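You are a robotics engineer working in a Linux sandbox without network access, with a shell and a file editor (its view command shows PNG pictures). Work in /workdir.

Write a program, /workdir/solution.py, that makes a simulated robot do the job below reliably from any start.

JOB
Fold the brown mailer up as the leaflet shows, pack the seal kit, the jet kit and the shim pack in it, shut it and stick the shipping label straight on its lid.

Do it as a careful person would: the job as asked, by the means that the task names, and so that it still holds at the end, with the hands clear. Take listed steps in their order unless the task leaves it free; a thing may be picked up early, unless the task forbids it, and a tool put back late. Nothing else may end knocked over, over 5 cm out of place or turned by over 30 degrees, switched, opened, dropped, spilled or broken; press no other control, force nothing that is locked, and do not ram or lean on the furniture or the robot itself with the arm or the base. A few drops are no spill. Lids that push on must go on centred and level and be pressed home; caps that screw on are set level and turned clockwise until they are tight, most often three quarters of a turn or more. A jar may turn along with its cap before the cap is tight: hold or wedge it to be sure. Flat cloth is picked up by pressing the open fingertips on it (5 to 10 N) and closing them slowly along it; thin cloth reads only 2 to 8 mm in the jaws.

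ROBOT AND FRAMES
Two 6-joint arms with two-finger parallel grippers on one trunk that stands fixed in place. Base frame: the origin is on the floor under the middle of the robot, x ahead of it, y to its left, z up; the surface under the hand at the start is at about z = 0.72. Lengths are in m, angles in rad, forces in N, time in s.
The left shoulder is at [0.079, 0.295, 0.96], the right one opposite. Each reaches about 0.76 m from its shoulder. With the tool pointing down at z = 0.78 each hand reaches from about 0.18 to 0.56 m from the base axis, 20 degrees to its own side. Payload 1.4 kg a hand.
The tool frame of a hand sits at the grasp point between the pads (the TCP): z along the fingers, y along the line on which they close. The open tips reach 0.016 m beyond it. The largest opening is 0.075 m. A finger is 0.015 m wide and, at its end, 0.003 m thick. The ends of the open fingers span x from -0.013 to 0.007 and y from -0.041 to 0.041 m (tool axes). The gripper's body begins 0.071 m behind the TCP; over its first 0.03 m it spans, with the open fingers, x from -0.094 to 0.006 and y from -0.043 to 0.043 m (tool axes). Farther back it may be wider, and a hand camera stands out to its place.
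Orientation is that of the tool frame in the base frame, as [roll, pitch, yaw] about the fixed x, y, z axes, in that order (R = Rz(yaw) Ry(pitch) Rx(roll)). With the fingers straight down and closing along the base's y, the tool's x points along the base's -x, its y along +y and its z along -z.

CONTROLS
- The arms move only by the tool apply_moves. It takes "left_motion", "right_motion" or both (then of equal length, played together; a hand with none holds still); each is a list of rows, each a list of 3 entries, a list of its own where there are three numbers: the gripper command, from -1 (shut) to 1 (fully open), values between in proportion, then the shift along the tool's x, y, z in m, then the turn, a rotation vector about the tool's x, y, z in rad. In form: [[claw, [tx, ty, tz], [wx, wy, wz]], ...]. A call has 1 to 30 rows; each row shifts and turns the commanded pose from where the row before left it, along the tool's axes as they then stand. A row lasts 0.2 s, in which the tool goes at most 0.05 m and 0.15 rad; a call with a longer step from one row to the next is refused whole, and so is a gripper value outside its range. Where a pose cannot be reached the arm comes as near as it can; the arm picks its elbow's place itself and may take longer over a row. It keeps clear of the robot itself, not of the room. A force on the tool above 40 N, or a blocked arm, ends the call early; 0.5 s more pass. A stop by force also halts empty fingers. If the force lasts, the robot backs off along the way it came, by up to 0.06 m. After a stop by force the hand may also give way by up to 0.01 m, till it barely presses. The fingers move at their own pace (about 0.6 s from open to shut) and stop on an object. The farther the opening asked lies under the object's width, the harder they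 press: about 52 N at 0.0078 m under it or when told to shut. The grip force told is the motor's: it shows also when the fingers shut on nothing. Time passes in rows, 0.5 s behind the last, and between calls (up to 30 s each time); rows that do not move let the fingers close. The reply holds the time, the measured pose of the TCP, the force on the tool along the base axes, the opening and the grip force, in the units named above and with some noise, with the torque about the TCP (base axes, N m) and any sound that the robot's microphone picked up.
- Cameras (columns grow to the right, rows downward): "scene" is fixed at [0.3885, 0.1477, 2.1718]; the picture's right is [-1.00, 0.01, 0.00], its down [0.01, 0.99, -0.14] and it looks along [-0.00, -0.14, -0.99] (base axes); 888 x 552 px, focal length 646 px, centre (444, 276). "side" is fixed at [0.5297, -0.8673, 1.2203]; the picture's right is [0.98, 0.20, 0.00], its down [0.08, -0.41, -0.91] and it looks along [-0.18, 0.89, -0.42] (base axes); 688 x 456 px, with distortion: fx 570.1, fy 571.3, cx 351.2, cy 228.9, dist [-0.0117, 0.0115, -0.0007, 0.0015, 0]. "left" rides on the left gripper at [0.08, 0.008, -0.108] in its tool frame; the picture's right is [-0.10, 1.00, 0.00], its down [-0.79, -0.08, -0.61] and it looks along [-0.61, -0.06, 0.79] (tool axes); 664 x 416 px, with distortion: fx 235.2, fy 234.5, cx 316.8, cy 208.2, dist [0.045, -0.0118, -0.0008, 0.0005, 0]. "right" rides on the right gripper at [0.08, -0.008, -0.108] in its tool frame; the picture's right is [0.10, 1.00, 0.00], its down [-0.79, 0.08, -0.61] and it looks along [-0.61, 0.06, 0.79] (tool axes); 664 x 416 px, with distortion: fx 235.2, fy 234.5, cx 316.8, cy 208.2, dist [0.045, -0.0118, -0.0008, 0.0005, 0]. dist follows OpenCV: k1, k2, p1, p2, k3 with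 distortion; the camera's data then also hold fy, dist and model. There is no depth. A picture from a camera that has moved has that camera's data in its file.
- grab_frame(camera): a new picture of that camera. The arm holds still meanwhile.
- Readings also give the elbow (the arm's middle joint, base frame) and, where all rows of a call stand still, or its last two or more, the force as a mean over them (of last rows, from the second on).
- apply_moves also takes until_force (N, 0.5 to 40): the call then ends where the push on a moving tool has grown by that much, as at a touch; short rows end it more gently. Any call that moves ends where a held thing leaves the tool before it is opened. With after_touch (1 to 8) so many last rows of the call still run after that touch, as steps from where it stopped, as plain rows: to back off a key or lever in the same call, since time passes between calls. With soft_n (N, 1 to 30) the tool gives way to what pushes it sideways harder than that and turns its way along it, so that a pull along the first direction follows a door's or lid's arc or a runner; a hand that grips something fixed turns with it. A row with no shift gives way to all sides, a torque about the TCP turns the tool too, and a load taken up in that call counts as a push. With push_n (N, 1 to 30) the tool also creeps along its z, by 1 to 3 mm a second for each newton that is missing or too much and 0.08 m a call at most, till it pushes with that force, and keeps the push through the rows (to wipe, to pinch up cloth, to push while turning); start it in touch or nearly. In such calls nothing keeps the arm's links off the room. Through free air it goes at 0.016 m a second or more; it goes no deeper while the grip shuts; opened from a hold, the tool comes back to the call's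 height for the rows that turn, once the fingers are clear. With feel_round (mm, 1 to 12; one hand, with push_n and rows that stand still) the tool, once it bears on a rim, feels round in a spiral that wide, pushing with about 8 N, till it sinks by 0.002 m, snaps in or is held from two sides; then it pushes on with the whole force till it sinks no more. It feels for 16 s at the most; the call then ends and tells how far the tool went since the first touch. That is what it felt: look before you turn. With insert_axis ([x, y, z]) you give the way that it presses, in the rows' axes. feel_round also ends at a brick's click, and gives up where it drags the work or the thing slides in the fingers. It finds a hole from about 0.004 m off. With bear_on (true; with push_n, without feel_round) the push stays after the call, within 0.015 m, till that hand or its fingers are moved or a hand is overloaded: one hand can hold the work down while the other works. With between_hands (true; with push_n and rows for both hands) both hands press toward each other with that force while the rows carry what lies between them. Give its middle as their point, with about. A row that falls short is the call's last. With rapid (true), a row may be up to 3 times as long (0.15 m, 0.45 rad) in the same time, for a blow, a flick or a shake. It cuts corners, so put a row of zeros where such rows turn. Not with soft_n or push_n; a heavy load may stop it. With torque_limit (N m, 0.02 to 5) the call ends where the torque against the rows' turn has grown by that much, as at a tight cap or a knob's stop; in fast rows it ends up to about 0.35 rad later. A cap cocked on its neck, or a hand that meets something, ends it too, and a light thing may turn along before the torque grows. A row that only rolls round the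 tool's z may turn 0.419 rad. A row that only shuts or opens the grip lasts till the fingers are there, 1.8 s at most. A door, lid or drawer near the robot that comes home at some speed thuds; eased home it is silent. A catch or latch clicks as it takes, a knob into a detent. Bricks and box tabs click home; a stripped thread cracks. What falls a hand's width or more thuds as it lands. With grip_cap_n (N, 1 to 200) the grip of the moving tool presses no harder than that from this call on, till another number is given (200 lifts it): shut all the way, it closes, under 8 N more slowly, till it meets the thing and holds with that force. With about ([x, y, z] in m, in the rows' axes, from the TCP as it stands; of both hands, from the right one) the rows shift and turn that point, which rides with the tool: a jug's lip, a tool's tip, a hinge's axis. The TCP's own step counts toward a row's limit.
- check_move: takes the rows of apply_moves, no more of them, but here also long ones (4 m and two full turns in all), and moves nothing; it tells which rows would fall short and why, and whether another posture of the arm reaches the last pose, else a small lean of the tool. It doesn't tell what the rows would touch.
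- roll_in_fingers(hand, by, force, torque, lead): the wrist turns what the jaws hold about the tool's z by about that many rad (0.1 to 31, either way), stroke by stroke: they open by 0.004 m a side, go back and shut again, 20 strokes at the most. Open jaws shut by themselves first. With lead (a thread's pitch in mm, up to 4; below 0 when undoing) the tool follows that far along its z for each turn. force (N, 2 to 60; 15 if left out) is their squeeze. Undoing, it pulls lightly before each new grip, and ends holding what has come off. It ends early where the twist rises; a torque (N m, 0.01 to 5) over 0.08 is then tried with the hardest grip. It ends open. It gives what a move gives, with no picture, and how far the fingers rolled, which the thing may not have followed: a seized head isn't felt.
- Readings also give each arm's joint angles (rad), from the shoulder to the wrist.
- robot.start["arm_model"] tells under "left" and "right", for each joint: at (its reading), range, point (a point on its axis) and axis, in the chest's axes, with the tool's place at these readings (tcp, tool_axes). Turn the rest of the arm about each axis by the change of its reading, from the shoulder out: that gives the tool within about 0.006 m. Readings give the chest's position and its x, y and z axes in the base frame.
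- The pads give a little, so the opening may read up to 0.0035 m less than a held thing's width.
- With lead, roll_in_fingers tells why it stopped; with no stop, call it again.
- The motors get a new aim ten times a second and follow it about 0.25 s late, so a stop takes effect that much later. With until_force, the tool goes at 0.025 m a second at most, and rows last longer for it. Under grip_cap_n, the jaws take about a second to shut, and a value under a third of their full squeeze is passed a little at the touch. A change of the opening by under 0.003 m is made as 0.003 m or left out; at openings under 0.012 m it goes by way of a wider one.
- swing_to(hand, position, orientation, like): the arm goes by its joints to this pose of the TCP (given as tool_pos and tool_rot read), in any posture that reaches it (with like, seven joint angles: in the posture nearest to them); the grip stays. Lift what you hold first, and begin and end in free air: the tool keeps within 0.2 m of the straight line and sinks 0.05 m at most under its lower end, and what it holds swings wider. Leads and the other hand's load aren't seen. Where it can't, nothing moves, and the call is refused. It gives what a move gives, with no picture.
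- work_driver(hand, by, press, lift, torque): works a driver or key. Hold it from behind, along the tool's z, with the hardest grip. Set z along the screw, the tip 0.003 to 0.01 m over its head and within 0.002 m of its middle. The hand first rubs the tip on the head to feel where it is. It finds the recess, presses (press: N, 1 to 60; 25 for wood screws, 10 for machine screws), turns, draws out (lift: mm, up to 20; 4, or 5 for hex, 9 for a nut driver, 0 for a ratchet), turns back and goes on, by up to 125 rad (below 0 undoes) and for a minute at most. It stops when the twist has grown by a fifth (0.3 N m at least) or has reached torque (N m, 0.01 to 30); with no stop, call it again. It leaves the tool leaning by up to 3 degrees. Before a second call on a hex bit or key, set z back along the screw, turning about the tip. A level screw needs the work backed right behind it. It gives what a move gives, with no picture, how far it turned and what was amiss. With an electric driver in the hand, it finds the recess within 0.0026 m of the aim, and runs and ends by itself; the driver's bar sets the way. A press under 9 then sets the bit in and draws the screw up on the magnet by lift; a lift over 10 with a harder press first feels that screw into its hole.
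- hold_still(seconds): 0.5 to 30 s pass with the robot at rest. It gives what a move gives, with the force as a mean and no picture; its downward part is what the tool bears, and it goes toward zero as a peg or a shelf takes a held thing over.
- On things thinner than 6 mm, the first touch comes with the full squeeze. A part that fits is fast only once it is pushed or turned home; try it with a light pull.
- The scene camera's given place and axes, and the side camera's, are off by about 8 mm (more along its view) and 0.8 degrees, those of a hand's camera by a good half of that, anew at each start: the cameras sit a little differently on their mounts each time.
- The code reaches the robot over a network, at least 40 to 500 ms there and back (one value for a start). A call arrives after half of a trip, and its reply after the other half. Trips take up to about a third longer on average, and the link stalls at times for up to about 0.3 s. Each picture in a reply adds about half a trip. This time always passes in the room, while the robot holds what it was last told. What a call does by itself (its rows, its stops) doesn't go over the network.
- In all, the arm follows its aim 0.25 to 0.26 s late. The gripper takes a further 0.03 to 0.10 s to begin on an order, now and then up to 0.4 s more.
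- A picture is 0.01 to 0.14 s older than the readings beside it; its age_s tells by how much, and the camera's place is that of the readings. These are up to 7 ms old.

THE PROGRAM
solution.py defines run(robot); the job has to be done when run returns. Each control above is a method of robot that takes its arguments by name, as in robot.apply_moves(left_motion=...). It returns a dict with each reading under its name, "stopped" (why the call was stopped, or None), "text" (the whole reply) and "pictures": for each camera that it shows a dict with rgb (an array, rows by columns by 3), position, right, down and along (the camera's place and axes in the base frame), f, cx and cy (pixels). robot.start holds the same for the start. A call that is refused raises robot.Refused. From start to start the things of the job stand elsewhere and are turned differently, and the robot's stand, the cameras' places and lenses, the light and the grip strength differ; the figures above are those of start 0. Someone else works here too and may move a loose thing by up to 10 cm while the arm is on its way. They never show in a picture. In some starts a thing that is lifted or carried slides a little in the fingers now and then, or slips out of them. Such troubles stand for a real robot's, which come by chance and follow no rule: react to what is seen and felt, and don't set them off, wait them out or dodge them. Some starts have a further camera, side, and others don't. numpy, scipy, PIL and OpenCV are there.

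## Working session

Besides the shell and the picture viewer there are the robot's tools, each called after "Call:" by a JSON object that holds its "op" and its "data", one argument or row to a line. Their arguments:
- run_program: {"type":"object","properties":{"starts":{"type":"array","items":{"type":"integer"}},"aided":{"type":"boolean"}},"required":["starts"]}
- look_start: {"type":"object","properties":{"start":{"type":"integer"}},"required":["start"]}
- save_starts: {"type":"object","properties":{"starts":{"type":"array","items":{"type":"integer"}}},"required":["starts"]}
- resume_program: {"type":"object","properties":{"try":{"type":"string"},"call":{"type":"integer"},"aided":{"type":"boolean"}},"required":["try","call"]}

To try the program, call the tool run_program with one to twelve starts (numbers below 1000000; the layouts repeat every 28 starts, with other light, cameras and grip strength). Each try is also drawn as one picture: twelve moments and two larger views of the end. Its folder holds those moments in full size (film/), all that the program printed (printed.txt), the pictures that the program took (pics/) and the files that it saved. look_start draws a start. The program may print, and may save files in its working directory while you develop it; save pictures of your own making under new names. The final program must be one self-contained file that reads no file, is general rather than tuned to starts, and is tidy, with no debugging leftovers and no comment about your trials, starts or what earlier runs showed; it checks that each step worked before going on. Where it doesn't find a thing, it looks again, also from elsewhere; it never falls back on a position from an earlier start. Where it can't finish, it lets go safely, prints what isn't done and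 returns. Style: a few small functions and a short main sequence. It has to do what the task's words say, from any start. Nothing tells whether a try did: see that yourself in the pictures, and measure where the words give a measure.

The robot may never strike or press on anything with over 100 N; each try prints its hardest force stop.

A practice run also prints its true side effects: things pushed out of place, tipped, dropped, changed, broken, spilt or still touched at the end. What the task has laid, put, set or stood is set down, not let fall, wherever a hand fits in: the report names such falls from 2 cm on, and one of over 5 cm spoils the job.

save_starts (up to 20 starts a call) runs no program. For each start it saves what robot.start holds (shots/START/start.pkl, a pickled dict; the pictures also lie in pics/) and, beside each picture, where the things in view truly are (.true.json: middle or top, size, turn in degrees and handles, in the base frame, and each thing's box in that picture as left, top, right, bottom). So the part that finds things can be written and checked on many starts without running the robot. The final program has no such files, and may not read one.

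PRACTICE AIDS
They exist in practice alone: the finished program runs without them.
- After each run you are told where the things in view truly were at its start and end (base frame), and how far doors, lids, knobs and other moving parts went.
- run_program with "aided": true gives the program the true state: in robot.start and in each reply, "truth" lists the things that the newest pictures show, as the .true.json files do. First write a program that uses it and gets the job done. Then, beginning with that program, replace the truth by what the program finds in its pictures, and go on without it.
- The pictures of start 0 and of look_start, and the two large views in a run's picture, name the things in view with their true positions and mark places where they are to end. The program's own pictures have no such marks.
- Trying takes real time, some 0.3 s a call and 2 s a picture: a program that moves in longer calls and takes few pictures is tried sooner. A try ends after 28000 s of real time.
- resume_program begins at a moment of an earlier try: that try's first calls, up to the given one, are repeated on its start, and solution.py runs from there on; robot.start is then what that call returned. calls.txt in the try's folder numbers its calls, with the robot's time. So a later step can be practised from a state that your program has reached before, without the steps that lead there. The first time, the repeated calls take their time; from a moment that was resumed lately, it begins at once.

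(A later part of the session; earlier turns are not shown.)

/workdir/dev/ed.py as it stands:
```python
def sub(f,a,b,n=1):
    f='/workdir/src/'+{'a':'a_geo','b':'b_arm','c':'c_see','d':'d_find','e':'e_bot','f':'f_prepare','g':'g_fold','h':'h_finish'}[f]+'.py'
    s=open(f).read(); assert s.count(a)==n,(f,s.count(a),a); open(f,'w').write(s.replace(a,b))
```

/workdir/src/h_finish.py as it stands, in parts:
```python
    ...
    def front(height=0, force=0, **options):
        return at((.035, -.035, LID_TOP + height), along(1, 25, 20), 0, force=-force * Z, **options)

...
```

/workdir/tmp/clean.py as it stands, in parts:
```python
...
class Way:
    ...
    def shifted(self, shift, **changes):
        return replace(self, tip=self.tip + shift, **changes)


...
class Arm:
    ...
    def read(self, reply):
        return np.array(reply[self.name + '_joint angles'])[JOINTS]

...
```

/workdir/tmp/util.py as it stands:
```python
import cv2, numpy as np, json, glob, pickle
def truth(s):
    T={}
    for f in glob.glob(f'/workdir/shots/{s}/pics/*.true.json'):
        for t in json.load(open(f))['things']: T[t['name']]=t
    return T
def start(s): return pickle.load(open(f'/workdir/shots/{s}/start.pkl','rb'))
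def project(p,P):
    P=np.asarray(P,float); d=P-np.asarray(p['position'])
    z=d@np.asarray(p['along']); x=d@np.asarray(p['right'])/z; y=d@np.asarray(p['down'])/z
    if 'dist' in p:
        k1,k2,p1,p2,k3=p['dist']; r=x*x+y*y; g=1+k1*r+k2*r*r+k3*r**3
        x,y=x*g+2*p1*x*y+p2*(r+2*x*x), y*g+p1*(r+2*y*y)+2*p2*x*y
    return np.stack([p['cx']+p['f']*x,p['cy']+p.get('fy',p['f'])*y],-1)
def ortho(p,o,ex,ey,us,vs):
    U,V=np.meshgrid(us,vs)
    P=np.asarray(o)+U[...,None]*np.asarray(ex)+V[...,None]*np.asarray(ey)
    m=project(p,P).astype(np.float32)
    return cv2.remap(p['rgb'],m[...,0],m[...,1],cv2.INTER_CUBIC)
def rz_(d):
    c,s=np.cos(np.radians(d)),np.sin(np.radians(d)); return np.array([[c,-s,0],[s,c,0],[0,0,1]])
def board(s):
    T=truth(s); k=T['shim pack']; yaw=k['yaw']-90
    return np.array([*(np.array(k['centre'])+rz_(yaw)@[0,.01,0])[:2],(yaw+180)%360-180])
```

```bash
cd /workdir; cat src/f_prepare.py
```

```text
# ---------------------------------------------------------------- making ready

def calibrate(bot):
    """Find the blank, and from pictures of it learn where the cameras and the fingertips truly are."""
    views = []
    for u, v, z, R in [(.25, 0, .17, lambda s: along(s, 20)), (.15, 0, .11, lambda s: across(s, 0, 35)),
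                       (.18, .12, .12, lambda s: across(s, 0, 20)), (.14, .12, .2, lambda s: along(s, 35, 0, 45)),
                       (.14, .05, .22, lambda s: along(s, 40, 30))]:
        centre = (np.clip(bot.state['x'], .33, .38), np.clip(bot.state['y'], -.08, .02), SQUARE)
        bot.go({s: [at((s * u, v, z), R(s)), at((s * u, v, z), R(s), rows=2)] for s in HAND}, dict.fromkeys(HAND, centre))
        if not views:
            views.append(bot.view())
            pose, _ = search(views[0], views[0].card, outlines({}), (.4, -.05, 0), .3, np.arange(-180, 180, 3), .005, border=3)
            bot.state.update(zip(POSE_SPREAD, pose))
        views += [bot.view(s) for s in HAND]
    state, spread = bot.state, {**POSE_SPREAD, **spread_of('scene', [.01] * 3 + [.8] * 3)}
    for name in HAND.values():
        mount = mount_shift([view for view in views if view.name == name])
        state.update(spread_of(name, [0] * 7 + [-1, .9, 0, 0, 0, *mount]))
        spread.update(spread_of(name, [.004, .004, .002, .4, .4, .4, .6, .4, .5, 2, 2, 4]))
    bot.state, agreeing = fit(views, state, spread, (30, 30, 20, 12, 8, 5, 3, 3))
    for arm in bot.arms.values():
        fix = corrections(bot.state, arm.name)
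        arm.shift, arm.offset = fix[:3], np.radians(fix[6:12])
    bot.table = table_outline(views[0].aim(bot.state))
    return min(agreeing) > 25


def survey(bot, *names):
    """Find these things from above, with the arms out of the way; what is hidden is sought with the arms elsewhere."""
    missing = list(names)
    for x, u in (.26, .11), (.22, .48), (.33, .25):
        bot.travel({s: at((x, -s * u, .25), rz(SQUARE) @ across(s, 10, 10), .05) for s in HAND})
        view = bot.view()
        bot.table = cv2.convexHull(np.vstack([bot.table, table_outline(view)]))
        view.crop(bot.table, [np.vstack([arm.chain(arm.q)[2], arm.tip(arm.q)[0]]) for arm in bot.arms.values()])
        for name in list(missing):
            if name == 'label':
                pose = find_label(view, (.5, -.38, 0), .25, 90, least=.85)
            elif name == 'board':
                pose = board_under_kits(view, bot.state) if bot.board_home is None else find_board(view, bot.state, bot.things[name], .2)
            else:
                pose = find_kit(view, name, (.45, .2, 0), .4)
            if pose is not None:
                bot.things[name] = pose
                missing.remove(name)
        if not missing:
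            return
    raise GiveUp(f'the {missing[0]} is not to be seen')


def size_up(bot):
    if not (calibrate(bot) or calibrate(bot)):
        raise GiveUp('the blank is not to be seen')
    survey(bot, 'label', 'board')
    bot.line = np.clip(feeder_side(bot.things['label']) + .31, -.04, .09)


def near(pose, target, distance, angle):
    return np.linalg.norm(pose[:2] - target[:2]) < distance and abs(wrap(pose[2] - target[2])) < angle


def path(pose, target, n=6):
    return np.linspace(pose, [*target[:2], pose[2] + wrap(target[2] - pose[2])], n)


def rail_grip(pose, end, sign, z=.017, gap=0, **options):
    """The left hand at the board's rail, towards that end of it, leaning as far as its reach asks."""
    tip = place((end * .04, RAIL, z), pose) - TABLE * Z
    ray, direction = tip[:2] - shoulder(-1), pose[2] + 90 - sign * 90
    lean = np.interp(np.linalg.norm(ray), [.4, .56], [6, 35])
    ahead = ray @ [cos(direction), sin(direction)] / np.linalg.norm(ray)
    return at(tip, heading(direction, lean * np.clip(3 * ahead, -.5, 1)), gap, **options)


def slide_board(bot, target):
    """Take the board by its rail and slide it there."""
    def ways(end, sign):
        poses = path(bot.things['board'], target)
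        over, down = (rail_grip(poses[0], end, sign, z, .036, pace=pace) for z, pace in ((.11, .035), (.017, .015)))
        return [[over, replace(over, rows=2)], [down, replace(down, rows=3), replace(down, gap=0, rows=5)],
                [rail_grip(pose, end, sign, pace=.015) for pose in [*poses, poses[-1], poses[-1]]],
                [rail_grip(poses[-1], end, sign, z, .036, rows=3) for z in (.017, .12)]]

    def radius(end):
        return np.linalg.norm(rail_grip(bot.things['board'], end, 1).tip[:2] - shoulder(-1))

    outward = 1 if cos(path(bot.things['board'], target, 3)[1, 2] + 10) > 0 else -1
    options = [(end, sign) for sign in (outward, -outward) for end in sorted((1, -1), key=radius)]
    bot.move(-1, bot.rise(-1))
    option = next((option for option in options if bot.can(-1, sum(ways(*option), []), WORLD)), None)
    if option is None:
        raise GiveUp('the board is out of reach')
    bot.move(-1, ways(*option)[0], WORLD)
    seen = find_board(bot.view(-1), bot.state, bot.things['board'], .03)
    if seen is None or not near(seen, bot.things['board'], .015, 6):
        raise Upset('the board is not where it was')
    bot.things['board'] = seen
    _, grip, slide, leave = ways(*option)
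    bot.move(-1, grip, WORLD, cap=30)
    if not .006 < bot.width(-1) < .018:
        raise Upset('missed the rail')
    if bot.board_home is None:
        bot.board_home = seen
    bot.things['board'] = target
    bot.move(-1, slide, WORLD)
    pull = np.zeros(3)
    for _ in range(4):
        lag = (slide[-1].tip - place(bot.felt(-1), bot.pose)) * [1, 1, 0]
        if np.linalg.norm(lag) > .006:
            pull += 170 * lag
            bot.move(-1, [replace(slide[-1], force=pull.copy(), rows=3)], WORLD)
    bot.move(-1, [replace(slide[-1], rows=2)] + leave, WORLD, cap=200)


def bring_board(bot, target, distance, angle):
    for tries_left in range(4, -1, -1):
        if near(bot.things['board'], target, distance, angle):
            return
        if not tries_left:
            raise GiveUp('the board does not move')
        try:
            slide_board(bot, target)
        except Upset:
            bot.back_off()
        survey(bot, 'board')


def park_board(bot):
    bring_board(bot, parking(bot.things['board'], bot.line, bot.table), .018, 8)
    bot.look()


def put_board_back(bot):
    if bot.board_home is not None:
        x, y = rim_of(BOARD[0], bot.board_home)
        room = (y + np.maximum(x - .49, 0) * 5).min() - .135
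        if room < bot.state['y']:
            bring_mailer(bot, bot.state['x'], room - .005)
        survey(bot, 'board')
        bring_board(bot, bot.board_home, .02, 10)


def drag(bot, target):
    """Press two closed grippers on the blank, or on the shut box, and slide it there."""
    def stance(s, pose, z=0., **options):
        tip = place(points[s] + z * Z, pose) - TABLE * Z
        out, front = np.interp(s * tip[1], [-.05, .15], [10, 25]), np.interp(tip[0], [.3, .52], [0, 28])
        return at(tip, rz(SQUARE) @ across(s, out, front), 0, **options)

    poses = path(bot.pose, target, 4)
    x, y, yaw = bot.pose
    if bot.state['lid'] > 45:
        points = {s: (s * .085, 0, LID_TOP) for s in HAND}
    elif bot.state['back wall'] > 5:
        points = {s: (s * .145, 0, .003) for s in HAND}
    else:
        points = {s: rz(-yaw) @ (max(.04, .31 - x), -s * .11 - y / 4, .003) for s in HAND}
    ways = {s: bot.rise(s, .12, WORLD) + [stance(s, poses[0], .09), stance(s, poses[0], .012), stance(s, poses[0], pace=.01),
                                          stance(s, poses[0], force=-10 * Z)] for s in HAND}
    bot.go(ways, dict.fromkeys(HAND, WORLD))
    bot.state.update(zip(POSE_SPREAD, poses[-1]))
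    pulls, poses = dict.fromkeys(HAND, 0), [*poses[1:], poses[-1]]
    for _ in range(4):
        lags = {s: rz(target[2]) @ (points[s] - bot.felt(s)) * [1, 1, 0] for s in HAND}
        lags = {s: lag * (np.linalg.norm(lag) > .004) for s, lag in lags.items()}
        if not np.any(list(lags.values())):
            break
        pulls = {s: .8 * pulls[s] + 4 * lag / (np.linalg.norm(lag) + .006) for s, lag in lags.items()}
        bot.go({s: [stance(s, pose, force=pulls[s] - 10 * Z, rows=3, pace=.015) for pose in poses] for s in HAND},
               dict.fromkeys(HAND, WORLD))
        poses = poses[-1:]


def bring_mailer(bot, x, y=None):
    target = np.array([x, bot.line if y is None else y, SQUARE])
    bot.until(lambda: near(bot.pose, target, .012, 3.5), lambda: drag(bot, target), [], 'the mailer does not move', 7)


def table_front(bot):
    return next(x for x in np.arange(.05, .4, .004) if cv2.pointPolygonTest(bot.table, (x, bot.line), False) > 0)
```

```bash
cd /workdir/dev; grep -n "width" mock2.py | head; cat mockall; grep -n "def \|class " ../src/b_arm.py
```

```text
82:    Bot.width=lambda b,s:Any(b.arms[s].gap)
#!/bin/bash
cd /workdir; (python dev/mock2.py "*range(14)" $@ > tmp/m1.txt & python dev/mock2.py "*range(14,28)" $@ > tmp/m2.txt; wait); cat tmp/m1.txt tmp/m2.txt | awk '/^start/{s=$2; t=t" "s $3; next}{print s, $0}END{print t}' | cut -c1-400 | sort -k2,2n -k3,3 -s
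4:class Way:
15:    def seen_from(self, pose):
19:    def shifted(self, shift, **changes):
23:def at(tip, R, gap=OPEN, finger=None, force=(0, 0, 0), rows=1, pace=.035, grip=None, palm=0, give=8):
30:class Arm:
33:    def __init__(self, start, name):
48:    def reset(self, reply):
53:    def read(self, reply):
56:    def chain(self, q):
66:    def sag(self, q):
72:    def tip(self, q):
77:    def solve(self, tip, R, q, give):
79:        def step(J):
96:    def loaded(self, q, force, contact):
101:    def plan(self, ways):
122:    def step(self, q0, q1):
126:    def rows(self, plan):
```

```bash
cd /workdir/dev; grep -n -A8 "class Any" mock2.py; grep -n -B1 -A4 "wedged" ../src/h_finish.py | head -12
```

```text
54:class Any(float):
55-    __lt__=__gt__=lambda s,o:True
56-    def __sub__(s,o): return 0
57-    def __add__(s,o): return .02
58-LINES=[f'{os.path.basename(f)[0]}{i+1}' for f in sorted(glob.glob('/workdir/src/*.py')) for i,_ in enumerate(open(f))]
59-def mock(n,card=False,show=None,hook=None,setup=False):
60-    g={'__name__':'sol'}; exec(compile(''.join(open(f).read() for f in sorted(glob.glob('/workdir/src/*.py'))),'sol','exec'),g)
61-    st=util.start(n); T=util.truth(n); rz,place=g['rz'],g['place']; warn=collections.OrderedDict(); cur=['']
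62-    lab=T['shipping label']; W={'board':util.board(n),'label':np.array([*lab['centre'][:2],(lab['yaw']+180)%180-90])}
110-        if bot.width(s) > .04:
111:            raise Upset('the wing is wedged between the fingers')
112-        bot.move(s, [squeeze(.02, rows=40)])     # the crease takes its set slowly
113-        bot.move(s, [squeeze(gap) for gap in (.037, .047, .06, OPEN, OPEN)] + [squeeze(OPEN, .08, z=.195, pace=.015), squeeze(OPEN, .17, z=.195)])
114-        bot.state[name] = 87
115-        leave_tuck(bot, -s)
```

```bash
cd /workdir/dev; python - <<'E'
s=open('mock2.py').read()
s=s.replace("    __lt__=__gt__=lambda s,o:True\n","    __lt__=lambda s,o:True\n    __gt__=lambda s,o:o<.0065\n")
open('mock2.py','w').write(s)
E
./mockall 2>&1 | cut -c1-160 | awk '{k=$2 $3 $4; c[k]++; if(c[k]<=3)print}' | head -40
```

```text
0:          ~~~~^^^^^
0: 
1:          ~~~~^^^^^
1: 
2:          ~~~~^^^^^
2: 
0:   File "/workdir/dev/mock2.py", line 164, in mock
1:   File "/workdir/dev/mock2.py", line 164, in mock
2:   File "/workdir/dev/mock2.py", line 164, in mock
0:   File "sol", line 1568, in stick_label
0:   File "sol", line 1547, in aim_label
1:   File "sol", line 1568, in stick_label
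0: TypeError: mock.<locals>.<lambda>() got an unexpected keyword argument 'length'
1: TypeError: mock.<locals>.<lambda>() got an unexpected keyword argument 'length'
2: TypeError: mock.<locals>.<lambda>() got an unexpected keyword argument 'length'
0:   !! step 16 stick the label on: TypeError("mock.<locals>.<lambda>() got an unexpected keyword argument 'length'") Traceback (most recent call last):
1:   !! step 16 stick the label on: TypeError("mock.<locals>.<lambda>() got an unexpected keyword argument 'length'") Traceback (most recent call last):
2:   !! step 16 stick the label on: TypeError("mock.<locals>.<lambda>() got an unexpected keyword argument 'length'") Traceback (most recent call last):
0:     try: step(bot)
1:     try: step(bot)
2:     try: step(bot)
 0:t=843 1:t=831 2:t=841 3:t=841 4:t=838 5:t=838 6:t=846 7:t=845 8:t=843 9:t=836 10:t=842 11:t=827 12:t=828 13:t=847 14:t=838 15:t=845 16:t=845 17:t=840 18:t=82
23:   2 drag:f170 slab 33 -1 10/12 7
25:   6 overfold_front_wall:g181 arms 12 4/5 8 5
0:   6 overfold_front_wall:g185 arms 12 3/10 8 5
1:   6 overfold_front_wall:g185 arms 11 3/10 8 5
3:   6 overfold_front_wall:g185 arms 11 3/10 8 5
2:   9 roll_side:g252 board 6 -1 body 16/25
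10:   9 roll_side:g252 board 5 -1 fing 16/25
13:   9 roll_side:g252 board 6 -1 body 16/25
0:   15 act:h178 arms 7 4/5 5 5
1:   15 act:h178 arms 7 4/5 5 5
2:   15 act:h178 arms 7 4/5 5 5
0:   15 travel:e124 arms 7 0/9 5 5
1:   15 travel:e124 arms 7 0/9 5 5
2:   15 travel:e124 arms 7 0/9 5 5
8:   16 peel_label:h214 slab 33 1 19/37 9
19:   16 peel_label:h214 slab 31 1 19/37 9
```

```bash
cd /workdir/dev; grep -n "find_label" mock2.py | cut -c1-200; sed -n 176,179p ../src/h_finish.py; sed -n 140,160p mock2.py | cut -c1-220
```

```text
96:    g['find_label']=lambda v,near,span,swing,height=None,least=0:W['label'] if height is None else np.array(near)
        bot.state.update({'lid': 90, 'tuck': 90, 'left wing': 90, 'right wing': 90})
        bot.move(1, [front(.05), front(.005, pace=.012), front(0, 12, rows=4), front(rows=2), front(.08)])
        bot.move(-1, [on_lid_back(90, rows=2), on_lid_back(90, 0, .08)])

        try: plans={s:b.arms[s].plan([w.seen_from(dict(poses).get(s,b.pose)) for w in ways[s]]) for s in ways}
        except g['Upset'] as e:
            raise g['GiveUp'](f'{e} at {where()} pose {b.pose.round(3)}')
        watch(plans)
        if hook: hook(b,plans,where(),g)
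        for s,p in plans.items():
            b.arms[s].rows(p)
        n=max(map(len,plans.values())); robot.t+=.2*n+.8*((n+29)//30); robot.n+=(n+29)//30; b.reply=robot.rep()
    Bot.go=go2
    can=Bot.can
    def can2(b,s,ways,pose):
        a=b.arms[s]
        try: plan=a.plan([w.seen_from(pose) for w in ways])
        except g['Upset']: return False
        other=caps(b.arms[-s],b.arms[-s].told,b.arms[-s].gap)
        for r in plan:
            c=caps(a,r[1],a.gap)
            if slab(c).min()<.03 or segd(c,other).min()<0: return False
        return True
    Bot.can=can2
    if setup: return g,bot,warn,W
```

```bash
cd /workdir/dev; sed -i "s/height=None,least=0:/height=None,least=0,length=0:/" mock2.py; cat > /tmp/x.py <<'E'
from ed import sub
sub('h', "front(rows=2), front(.08)])", "front(rows=2), front(.03), front(.08).shifted(.06 * U)])")
E
PYTHONPATH=. python /tmp/x.py; ./mockall 2>&1 | cut -c1-160 | awk '{k=$2 $3 $4; c[k]++; if(c[k]<=2)print}' | tail -14; cd ..; dev/build "OPT.update()"
```

```text
 0:t=901 1:t=891 2:t=898 3:t=899 4:t=896 5:t=894 6:t=904 7:t=905 8:t=901 9:t=908 10:t=899 11:t=885 12:t=900 13:t=904 14:t=896 15:t=904 16:t=916 17:t=900 18:t=88
23:   2 drag:f170 slab 33 -1 10/12 7
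25:   6 overfold_front_wall:g181 arms 12 4/5 8 5
0:   6 overfold_front_wall:g185 arms 12 3/10 8 5
1:   6 overfold_front_wall:g185 arms 11 3/10 8 5
2:   9 roll_side:g252 board 6 -1 body 16/25
10:   9 roll_side:g252 board 5 -1 fing 16/25
8:   16 peel_label:h214 slab 33 1 19/37 9
19:   16 peel_label:h214 slab 31 1 19/37 9
23:   16 stick_label:h249 arms 10 4/31 5 1
23:   16 stick_label:h253 arms 4 2/6 8 12
```

Call:
{"op": "run_program", "data": {
  "starts": [0,2,4,5,7,10,13,18,23,24,25,19],
  "aided": true
}}

```text
start 0: the program ran to its end; ended at 655 s after 285 calls; force stops 0; side effects: post board was pushed out of place; picture: runs/083_start0/film.png
truly, at the start (base frame, m): brown mailer middle [0.291, -0.089, 0.721], turned -71.0 degrees; seal kit middle [0.451, 0.237, 0.74], turned 26.0 degrees; brown mailer inside top [0.295, -0.088, 0.723], turned -71.0 degrees; jet kit middle [0.381, 0.382, 0.74], turned 26.0 degrees; shim pack middle [0.416, 0.31, 0.74], turned 26.0 degrees; shipping label middle [0.422, -0.358, 0.795], turned -113.0 degrees; parts order board middle [0.425, 0.314, 0.734], turned -64.0 degrees; brown mailer back wall middle [0.384, -0.058, 0.721], turned to -0.0 degrees (shut 90.0, open 0.0); brown mailer right outer wall middle [0.336, -0.221, 0.721], turned to 0.0 degrees (shut 90.0, open 0.0); brown mailer front wall middle [0.2, -0.12, 0.721], turned to 0.0 degrees (shut 90.0, open 0.0); brown mailer left inner wall middle [0.222, 0.116, 0.721], turned to 0.0 degrees (shut 90.0, open 0.0); brown mailer right back ear middle [0.423, -0.179, 0.721], turned to 0.0 degrees (shut 90.0, open 0.0); brown mailer left back ear middle [0.341, 0.063, 0.721], turned to 0.0 degrees (shut 90.0, open 0.0); brown mailer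 right front ear middle [0.242, -0.241, 0.721], turned to -0.0 degrees (shut 90.0, open 0.0); brown mailer right wall top middle [0.349, -0.257, 0.721], turned to 0.0 degrees (shut 90.0, open 0.0); brown mailer left wall top middle [0.234, 0.079, 0.721], turned to 0.0 degrees (shut 90.0, open 0.0)
truly, at the end (base frame, m): brown mailer middle [0.41, 0.01, 0.722], turned -93.0 degrees; seal kit middle [0.533, 0.371, 0.74], turned 69.0 degrees; brown mailer inside top [0.414, 0.01, 0.723], turned -93.0 degrees; jet kit middle [0.384, 0.429, 0.74], turned 69.0 degrees; shim pack middle [0.458, 0.4, 0.74], turned 69.0 degrees; shipping label middle [0.422, -0.358, 0.795], turned -113.0 degrees; brown mailer left wall top middle [0.418, 0.158, 0.78], turned to 39.7 degrees (shut 90.0, open 0.0); brown mailer left inner wall middle [0.416, 0.125, 0.795], turned to 69.5 degrees (shut 90.0, open 0.0); brown mailer right inner wall middle [0.4, -0.203, 0.736], turned to 24.9 degrees (shut 90.0, open 0.0); label feeder middle [0.457, -0.373, 0.757], turned -113.0 degrees; brown mailer left outer wall middle [0.416, 0.136, 0.749], turned to 50.5 degrees (shut 90.0, open 0.0); brown mailer right wall top middle [0.401, -0.168, 0.722], turned to 0.2 degrees (shut 90.0, open 0.0); brown mailer left front ear middle [0.381, 0.112, 0.756], turned to 89.3 degrees (shut 90.0, open 0.0); brown mailer right back ear middle [0.477, -0.094, 0.764], turned to 89.1 degrees (shut 90.0, open 0.0); brown mailer right front ear middle [0.371, -0.089, 0.756], turned to 88.5 degrees (shut 90.0, open 0.0); brown mailer right outer wall middle [0.403, -0.129, 0.722], turned to 0.0 degrees (shut 90.0, open 0.0)
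truly, parts that move: brown mailer back wall turns from 90 (shut) to 0 (open) degrees: -0 at the start, -0 to 92.2 on the way, 84.5 at the end; brown mailer right outer wall turns from 90 (shut) to 0 (open) degrees: 0 at the start, -2.3 to 0.7 on the way, 0 at the end; brown mailer front wall turns from 90 (shut) to 0 (open) degrees: 0 at the start, 0 to 161.7 on the way, 88.6 at the end; brown mailer left inner wall turns from 90 (shut) to 0 (open) degrees: 0 at the start, 0 to 126.4 on the way, 69.5 at the end; brown mailer right back ear turns from 90 (shut) to 0 (open) degrees: 0 at the start, 0 to 172 on the way, 89.1 at the end; brown mailer left back ear turns from 90 (shut) to 0 (open) degrees: 0 at the start, 0 to 172 on the way, 89.3 at the end; brown mailer right front ear turns from 90 (shut) to 0 (open) degrees: -0 at the start, -78.9 to 165.9 on the way, 88.5 at the end; brown mailer right wall top turns from 90 (shut) to 0 (open) degrees: 0 at the start, -0.2 to 6.4 on the way, 0.2 at the end
FAILED step 9 the left side has sprung open 281 645

start 2: the program ran to its end; ended at 604 s after 284 calls; force stops 0; side effects: post board was pushed out of place; picture: runs/083_start2/film.png
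truly, at the start (base frame, m): brown mailer middle [0.417, -0.135, 0.721], turned -58.0 degrees; seal kit middle [0.543, 0.308, 0.74], turned -117.0 degrees; brown mailer inside top [0.421, -0.133, 0.723], turned -58.0 degrees; jet kit middle [0.685, 0.235, 0.74], turned -117.0 degrees; shim pack middle [0.614, 0.272, 0.74], turned -117.0 degrees; shipping label middle [0.53, -0.442, 0.795], turned -83.0 degrees; brown mailer front wall middle [0.335, -0.186, 0.721], turned to 0.0 degrees (shut 90.0, open 0.0); brown mailer left front ear middle [0.269, -0.076, 0.721], turned to -0.0 degrees (shut 90.0, open 0.0); brown mailer right front ear middle [0.402, -0.294, 0.721], turned to -0.0 degrees (shut 90.0, open 0.0); brown mailer left outer wall middle [0.344, -0.017, 0.721], turned to 0.0 degrees (shut 90.0, open 0.0); brown mailer right outer wall middle [0.49, -0.253, 0.721], turned to 0.0 degrees (shut 90.0, open 0.0); brown mailer back wall middle [0.5, -0.084, 0.721], turned to -0.0 degrees (shut 90.0, open 0.0); brown mailer left wall top middle [0.324, 0.017, 0.721], turned to 0.0 degrees (shut 90.0, open 0.0); brown mailer right wall top middle [0.51, -0.287, 0.721], turned to 0.0 degrees (shut 90.0, open 0.0); brown mailer left back ear middle [0.432, 0.024, 0.721], turned to 0.0 degrees (shut 90.0, open 0.0); brown mailer right back ear middle [0.565, -0.194, 0.721], turned to 0.0 degrees (shut 90.0, open 0.0)
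truly, at the end (base frame, m): brown mailer middle [0.4, -0.007, 0.721], turned -89.0 degrees; seal kit middle [0.393, 0.408, 0.74], turned -119.0 degrees; brown mailer inside top [0.404, -0.007, 0.723], turned -89.0 degrees; jet kit middle [0.533, 0.331, 0.74], turned -119.0 degrees; shim pack middle [0.463, 0.369, 0.74], turned -119.0 degrees; shipping label middle [0.53, -0.442, 0.795], turned -83.0 degrees; brown mailer left lid wing middle [0.469, 0.112, 0.852], turned to 0.0 degrees (shut 90.0, open 0.0); brown mailer right lid wing middle [0.472, -0.125, 0.852], turned to 0.1 degrees (shut 90.0, open 0.0); brown mailer right wall top middle [0.402, -0.154, 0.781], turned to 40.6 degrees (shut 90.0, open 0.0); brown mailer right inner wall middle [0.402, -0.121, 0.794], turned to 71.0 degrees (shut 90.0, open 0.0); brown mailer left wall top middle [0.399, 0.093, 0.793], turned to 86.2 degrees (shut 90.0, open 0.0); brown mailer right outer wall middle [0.402, -0.133, 0.749], turned to 51.5 degrees (shut 90.0, open 0.0); brown mailer left outer wall middle [0.399, 0.096, 0.757], turned to 89.6 degrees (shut 90.0, open 0.0); parts order board middle [0.458, 0.361, 0.734], turned 151.0 degrees; brown mailer left inner wall middle [0.399, 0.089, 0.758], turned to 93.2 degrees (shut 90.0, open 0.0); brown mailer left front ear middle [0.364, 0.093, 0.756], turned to 89.5 degrees (shut 90.0, open 0.0)
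truly, parts that move: brown mailer front wall turns from 90 (shut) to 0 (open) degrees: 0 at the start, 0 to 161.5 on the way, 88.8 at the end; brown mailer left front ear turns from 90 (shut) to 0 (open) degrees: -0 at the start, -78.9 to 166 on the way, 89.5 at the end; brown mailer right front ear turns from 90 (shut) to 0 (open) degrees: -0 at the start, -78.9 to 165.7 on the way, 89.1 at the end; brown mailer left outer wall turns from 90 (shut) to 0 (open) degrees: 0 at the start, -0.5 to 90.4 on the way, 89.6 at the end; brown mailer right outer wall turns from 90 (shut) to 0 (open) degrees: 0 at the start, -2.2 to 90.4 on the way, 51.5 at the end; brown mailer back wall turns from 90 (shut) to 0 (open) degrees: -0 at the start, -0.1 to 92.2 on the way, 86.3 at the end; brown mailer left wall top turns from 90 (shut) to 0 (open) degrees: 0 at the start, -0.2 to 90.4 on the way, 86.2 at the end; brown mailer right wall top turns from 90 (shut) to 0 (open) degrees: 0 at the start, -0.2 to 70.3 on the way, 40.6 at the end
FAILED step 10 the right side has sprung open 280 595

start 4: the program ran to its end; ended at 567 s after 253 calls; force stops 0; side effects: post board was pushed out of place; picture: runs/083_start4/film.png
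truly, at the start (base frame, m): brown mailer middle [0.396, -0.194, 0.721], turned -73.0 degrees; seal kit middle [0.586, 0.313, 0.74], turned -169.0 degrees; brown mailer inside top [0.4, -0.193, 0.723], turned -73.0 degrees; jet kit middle [0.618, 0.156, 0.74], turned -169.0 degrees; shim pack middle [0.602, 0.235, 0.74], turned -169.0 degrees; shipping label middle [0.556, -0.417, 0.795], turned -73.0 degrees; brown mailer left front ear middle [0.267, -0.101, 0.721], turned to -0.0 degrees (shut 90.0, open 0.0); brown mailer front wall middle [0.304, -0.223, 0.721], turned to 0.0 degrees (shut 90.0, open 0.0); brown mailer left outer wall middle [0.355, -0.061, 0.721], turned to 0.0 degrees (shut 90.0, open 0.0); brown mailer left wall top middle [0.343, -0.024, 0.721], turned to 0.0 degrees (shut 90.0, open 0.0); brown mailer left inner wall middle [0.331, 0.012, 0.721], turned to 0.0 degrees (shut 90.0, open 0.0); brown mailer left back ear middle [0.449, -0.044, 0.721], turned to 0.0 degrees (shut 90.0, open 0.0); brown mailer back wall middle [0.489, -0.165, 0.721], turned to -0.0 degrees (shut 90.0, open 0.0); brown mailer right front ear middle [0.343, -0.344, 0.721], turned to -0.0 degrees (shut 90.0, open 0.0); brown mailer right outer wall middle [0.438, -0.327, 0.721], turned to 0.0 degrees (shut 90.0, open 0.0); brown mailer right wall top middle [0.45, -0.364, 0.721], turned to 0.0 degrees (shut 90.0, open 0.0)
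truly, at the end (base frame, m): brown mailer middle [0.382, -0.042, 0.722], turned -94.0 degrees; seal kit middle [0.381, 0.428, 0.74], turned -125.0 degrees; brown mailer inside top [0.386, -0.042, 0.723], turned -94.0 degrees; jet kit middle [0.512, 0.336, 0.74], turned -125.0 degrees; shim pack middle [0.446, 0.382, 0.74], turned -125.0 degrees; shipping label middle [0.556, -0.417, 0.795], turned -73.0 degrees; brown mailer left wall top middle [0.392, 0.106, 0.78], turned to 39.9 degrees (shut 90.0, open 0.0); brown mailer left inner wall middle [0.39, 0.073, 0.795], turned to 70.1 degrees (shut 90.0, open 0.0); brown mailer right inner wall middle [0.368, -0.254, 0.737], turned to 25.1 degrees (shut 90.0, open 0.0); brown mailer left outer wall middle [0.391, 0.084, 0.749], turned to 50.6 degrees (shut 90.0, open 0.0); brown mailer right wall top middle [0.37, -0.22, 0.722], turned to 0.5 degrees (shut 90.0, open 0.0); brown mailer right lid wing middle [0.539, -0.172, 0.802], turned to 0.0 degrees (shut 90.0, open 0.0); brown mailer right back ear middle [0.447, -0.148, 0.764], turned to 88.0 degrees (shut 90.0, open 0.0); brown mailer left front ear middle [0.355, 0.06, 0.756], turned to 89.3 degrees (shut 90.0, open 0.0); brown mailer right front ear middle [0.341, -0.138, 0.756], turned to 92.0 degrees (shut 90.0, open 0.0); brown mailer left back ear middle [0.46, 0.053, 0.764], turned to 88.9 degrees (shut 90.0, open 0.0)
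truly, parts that move: brown mailer left front ear turns from 90 (shut) to 0 (open) degrees: -0 at the start, -78.9 to 165.7 on the way, 89.3 at the end; brown mailer front wall turns from 90 (shut) to 0 (open) degrees: 0 at the start, 0 to 162 on the way, 89 at the end; brown mailer left outer wall turns from 90 (shut) to 0 (open) degrees: 0 at the start, -1.4 to 90.4 on the way, 50.6 at the end; brown mailer left wall top turns from 90 (shut) to 0 (open) degrees: 0 at the start, -0.2 to 72.4 on the way, 39.9 at the end; brown mailer left inner wall turns from 90 (shut) to 0 (open) degrees: 0 at the start, 0 to 122.9 on the way, 70.1 at the end; brown mailer left back ear turns from 90 (shut) to 0 (open) degrees: 0 at the start, 0 to 172 on the way, 88.9 at the end; brown mailer back wall turns from 90 (shut) to 0 (open) degrees: -0 at the start, -0 to 92.2 on the way, 38 at the end; brown mailer right front ear turns from 90 (shut) to 0 (open) degrees: -0 at the start, -78.9 to 166.8 on the way, 92 at the end
FAILED step 9 the left side has sprung open 249 558

start 5: the program ran to its end; ended at 977 s after 439 calls; force stops 0; side effects: none; picture: runs/083_start5/film.png
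truly, at the start (base frame, m): brown mailer middle [0.316, 0.015, 0.721], turned -119.0 degrees; seal kit middle [0.464, 0.433, 0.74], turned -145.0 degrees; brown mailer inside top [0.319, 0.013, 0.723], turned -119.0 degrees; jet kit middle [0.556, 0.302, 0.74], turned -145.0 degrees; shim pack middle [0.51, 0.368, 0.74], turned -145.0 degrees; shipping label middle [0.434, -0.404, 0.795], turned -83.0 degrees; brown mailer right outer wall middle [0.249, -0.107, 0.721], turned to 0.0 degrees (shut 90.0, open 0.0); brown mailer right front ear middle [0.17, -0.05, 0.721], turned to -0.0 degrees (shut 90.0, open 0.0); brown mailer front wall middle [0.231, 0.062, 0.721], turned to 0.0 degrees (shut 90.0, open 0.0); brown mailer right wall top middle [0.23, -0.141, 0.721], turned to 0.0 degrees (shut 90.0, open 0.0); brown mailer right back ear middle [0.338, -0.143, 0.721], turned to 0.0 degrees (shut 90.0, open 0.0); brown mailer back wall middle [0.401, -0.032, 0.721], turned to -0.0 degrees (shut 90.0, open 0.0); brown mailer right inner wall middle [0.211, -0.174, 0.721], turned to 0.0 degrees (shut 90.0, open 0.0); brown mailer left outer wall middle [0.383, 0.136, 0.721], turned to 0.0 degrees (shut 90.0, open 0.0); brown mailer left front ear middle [0.294, 0.173, 0.721], turned to -0.0 degrees (shut 90.0, open 0.0); brown mailer right lid wing middle [0.427, -0.182, 0.721], turned to 0.0 degrees (shut 90.0, open 0.0)
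truly, at the end (base frame, m): brown mailer middle [0.5, 0.008, 0.721], turned -61.0 degrees; seal kit middle [0.523, -0.039, 0.731], turned -150.0 degrees; brown mailer inside top [0.504, 0.01, 0.723], turned -61.0 degrees; jet kit middle [0.465, 0.063, 0.731], turned -150.0 degrees; shim pack middle [0.49, 0.011, 0.731], turned -151.0 degrees; shipping label middle [0.434, -0.404, 0.795], turned -83.0 degrees; brown mailer tuck flap middle [0.438, -0.026, 0.855], turned to 40.3 degrees (shut 90.0, open 0.0); label feeder middle [0.472, -0.399, 0.757], turned -83.0 degrees; brown mailer left lid wing middle [0.451, 0.087, 0.804], turned to 89.2 degrees (shut 90.0, open 0.0); brown mailer left wall top middle [0.451, 0.096, 0.793], turned to 84.5 degrees (shut 90.0, open 0.0); brown mailer right lid wing middle [0.541, -0.075, 0.804], turned to 89.1 degrees (shut 90.0, open 0.0); parts order board middle [0.479, 0.398, 0.734], turned 124.0 degrees; brown mailer right wall top middle [0.549, -0.079, 0.792], turned to 90.8 degrees (shut 90.0, open 0.0); brown mailer right front ear middle [0.52, -0.095, 0.755], turned to 89.6 degrees (shut 90.0, open 0.0); brown mailer left back ear middle [0.48, 0.112, 0.755], turned to 89.6 degrees (shut 90.0, open 0.0); brown mailer left outer wall middle [0.45, 0.099, 0.757], turned to 89.6 degrees (shut 90.0, open 0.0)
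truly, parts that move: brown mailer right outer wall turns from 90 (shut) to 0 (open) degrees: 0 at the start, -1.5 to 90.4 on the way, 89.6 at the end; brown mailer right front ear turns from 90 (shut) to 0 (open) degrees: -0 at the start, -78.9 to 166 on the way, 89.6 at the end; brown mailer front wall turns from 90 (shut) to 0 (open) degrees: 0 at the start, 0 to 161.7 on the way, 91.1 at the end; brown mailer right wall top turns from 90 (shut) to 0 (open) degrees: 0 at the start, -0.1 to 93 on the way, 90.8 at the end; brown mailer right back ear turns from 90 (shut) to 0 (open) degrees: 0 at the start, 0 to 172 on the way, 89.6 at the end; brown mailer back wall turns from 90 (shut) to 0 (open) degrees: -0 at the start, -0 to 92.2 on the way, 91.1 at the end; brown mailer right inner wall turns from 90 (shut) to 0 (open) degrees: 0 at the start, 0 to 125.9 on the way, 88.6 at the end; brown mailer left outer wall turns from 90 (shut) to 0 (open) degrees: 0 at the start, -0.4 to 90.4 on the way, 89.6 at the end
FAILED step 15 the lid does not stay shut 435 967

start 7: the program ran to its end; ended at 654 s after 257 calls; force stops 0; side effects: post board was pushed out of place; picture: runs/083_start7/film.png
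truly, at the start (base frame, m): brown mailer middle [0.37, 0.054, 0.721], turned -71.0 degrees; seal kit middle [0.654, 0.45, 0.74], turned 119.0 degrees; brown mailer inside top [0.373, 0.055, 0.723], turned -71.0 degrees; jet kit middle [0.513, 0.373, 0.74], turned 119.0 degrees; shim pack middle [0.584, 0.411, 0.74], turned 119.0 degrees; shipping label middle [0.517, -0.283, 0.795], turned -112.0 degrees; label feeder middle [0.552, -0.297, 0.757], turned -112.0 degrees; brown mailer right inner wall middle [0.44, -0.151, 0.721], turned to 0.0 degrees (shut 90.0, open 0.0); brown mailer right wall top middle [0.428, -0.114, 0.721], turned to 0.0 degrees (shut 90.0, open 0.0); brown mailer left inner wall middle [0.299, 0.258, 0.721], turned to 0.0 degrees (shut 90.0, open 0.0); brown mailer right front ear middle [0.321, -0.098, 0.721], turned to -0.0 degrees (shut 90.0, open 0.0); brown mailer right outer wall middle [0.415, -0.078, 0.721], turned to 0.0 degrees (shut 90.0, open 0.0); brown mailer left wall top middle [0.312, 0.222, 0.721], turned to 0.0 degrees (shut 90.0, open 0.0)
truly, at the end (base frame, m): brown mailer middle [0.387, 0.042, 0.722], turned -88.0 degrees; seal kit middle [0.538, 0.451, 0.74], turned 89.0 degrees; brown mailer inside top [0.391, 0.042, 0.723], turned -88.0 degrees; jet kit middle [0.378, 0.453, 0.74], turned 89.0 degrees; shim pack middle [0.458, 0.452, 0.74], turned 89.0 degrees; shipping label middle [0.517, -0.283, 0.795], turned -112.0 degrees; brown mailer left wall top middle [0.382, 0.19, 0.78], turned to 39.8 degrees (shut 90.0, open 0.0); brown mailer right inner wall middle [0.393, -0.171, 0.736], turned to 23.3 degrees (shut 90.0, open 0.0); brown mailer left inner wall middle [0.383, 0.157, 0.796], turned to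 68.2 degrees (shut 90.0, open 0.0); brown mailer right wall top middle [0.392, -0.136, 0.722], turned to 0.2 degrees (shut 90.0, open 0.0); brown mailer left outer wall middle [0.383, 0.167, 0.749], turned to 50.9 degrees (shut 90.0, open 0.0); brown mailer left lid wing middle [0.547, 0.165, 0.804], turned to 0.6 degrees (shut 90.0, open 0.0); brown mailer right front ear middle [0.355, -0.058, 0.756], turned to 92.0 degrees (shut 90.0, open 0.0); brown mailer left back ear middle [0.454, 0.145, 0.764], turned to 87.7 degrees (shut 90.0, open 0.0); brown mailer right back ear middle [0.46, -0.055, 0.764], turned to 92.4 degrees (shut 90.0, open 0.0); label feeder middle [0.552, -0.297, 0.757], turned -112.0 degrees
truly, parts that move: brown mailer right inner wall turns from 90 (shut) to 0 (open) degrees: 0 at the start, 0 to 54.9 on the way, 23.3 at the end; brown mailer right wall top turns from 90 (shut) to 0 (open) degrees: 0 at the start, -0.2 to 7 on the way, 0.2 at the end; brown mailer left inner wall turns from 90 (shut) to 0 (open) degrees: 0 at the start, 0 to 121.1 on the way, 68.2 at the end; brown mailer right front ear turns from 90 (shut) to 0 (open) degrees: -0 at the start, -78.9 to 165.2 on the way, 92 at the end; brown mailer right outer wall turns from 90 (shut) to 0 (open) degrees: 0 at the start, -2.2 to 1 on the way, -0 at the end; brown mailer left wall top turns from 90 (shut) to 0 (open) degrees: 0 at the start, -0.2 to 71.7 on the way, 39.8 at the end; brown mailer left outer wall turns from 90 (shut) to 0 (open) degrees: 0 at the start, 0 to 90.4 on the way, 50.9 at the end; brown mailer left back ear turns from 90 (shut) to 0 (open) degrees: 0 at the start, 0 to 172 on the way, 87.7 at the end
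FAILED step 9 the left side has sprung open 253 642

start 10: the program ran to its end; ended at 746 s after 354 calls; force stops 1, the hardest at 40 N; side effects: none; picture: runs/083_start10/film.png
truly, at the start (base frame, m): brown mailer middle [0.291, 0.001, 0.721], turned -63.0 degrees; seal kit middle [0.526, 0.347, 0.74], turned 106.0 degrees; brown mailer inside top [0.294, 0.002, 0.723], turned -63.0 degrees; jet kit middle [0.372, 0.303, 0.74], turned 106.0 degrees; shim pack middle [0.449, 0.325, 0.74], turned 106.0 degrees; shipping label middle [0.515, -0.383, 0.795], turned -96.0 degrees; brown mailer right outer wall middle [0.353, -0.123, 0.721], turned to 0.0 degrees (shut 90.0, open 0.0); brown mailer right wall top middle [0.371, -0.158, 0.721], turned to 0.0 degrees (shut 90.0, open 0.0); parts order board middle [0.446, 0.335, 0.734], turned 16.0 degrees; brown mailer right front ear middle [0.263, -0.156, 0.721], turned to -0.0 degrees (shut 90.0, open 0.0); brown mailer right back ear middle [0.434, -0.07, 0.721], turned to 0.0 degrees (shut 90.0, open 0.0); brown mailer right inner wall middle [0.388, -0.192, 0.721], turned to 0.0 degrees (shut 90.0, open 0.0); brown mailer left lid wing middle [0.409, 0.193, 0.721], turned to 0.0 degrees (shut 90.0, open 0.0); brown mailer front wall middle [0.204, -0.043, 0.721], turned to 0.0 degrees (shut 90.0, open 0.0); brown mailer back wall middle [0.377, 0.044, 0.721], turned to -0.0 degrees (shut 90.0, open 0.0); brown mailer left back ear middle [0.319, 0.158, 0.721], turned to 0.0 degrees (shut 90.0, open 0.0)
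truly, at the end (base frame, m): brown mailer middle [0.383, -0.003, 0.722], turned -85.0 degrees; seal kit middle [0.518, 0.362, 0.74], turned 91.0 degrees; brown mailer inside top [0.387, -0.003, 0.723], turned -85.0 degrees; jet kit middle [0.358, 0.359, 0.74], turned 91.0 degrees; shim pack middle [0.438, 0.361, 0.74], turned 91.0 degrees; shipping label middle [0.515, -0.383, 0.795], turned -96.0 degrees; brown mailer left inner wall middle [0.363, 0.204, 0.743], turned to 38.9 degrees (shut 90.0, open 0.0); brown mailer right inner wall middle [0.402, -0.215, 0.737], turned to 26.0 degrees (shut 90.0, open 0.0); brown mailer left lid wing middle [0.533, 0.13, 0.805], turned to -1.2 degrees (shut 90.0, open 0.0); brown mailer left wall top middle [0.366, 0.174, 0.722], turned to -0.9 degrees (shut 90.0, open 0.0); brown mailer right wall top middle [0.399, -0.18, 0.722], turned to 0.4 degrees (shut 90.0, open 0.0); brown mailer left back ear middle [0.443, 0.102, 0.765], turned to 91.8 degrees (shut 90.0, open 0.0); parts order board middle [0.438, 0.371, 0.734], turned 1.0 degrees; brown mailer right front ear middle [0.359, -0.114, 0.755], turned to 72.6 degrees (shut 90.0, open 0.0); brown mailer left front ear middle [0.341, 0.093, 0.755], turned to 89.7 degrees (shut 90.0, open 0.0); brown mailer left outer wall middle [0.37, 0.135, 0.722], turned to 0.1 degrees (shut 90.0, open 0.0)
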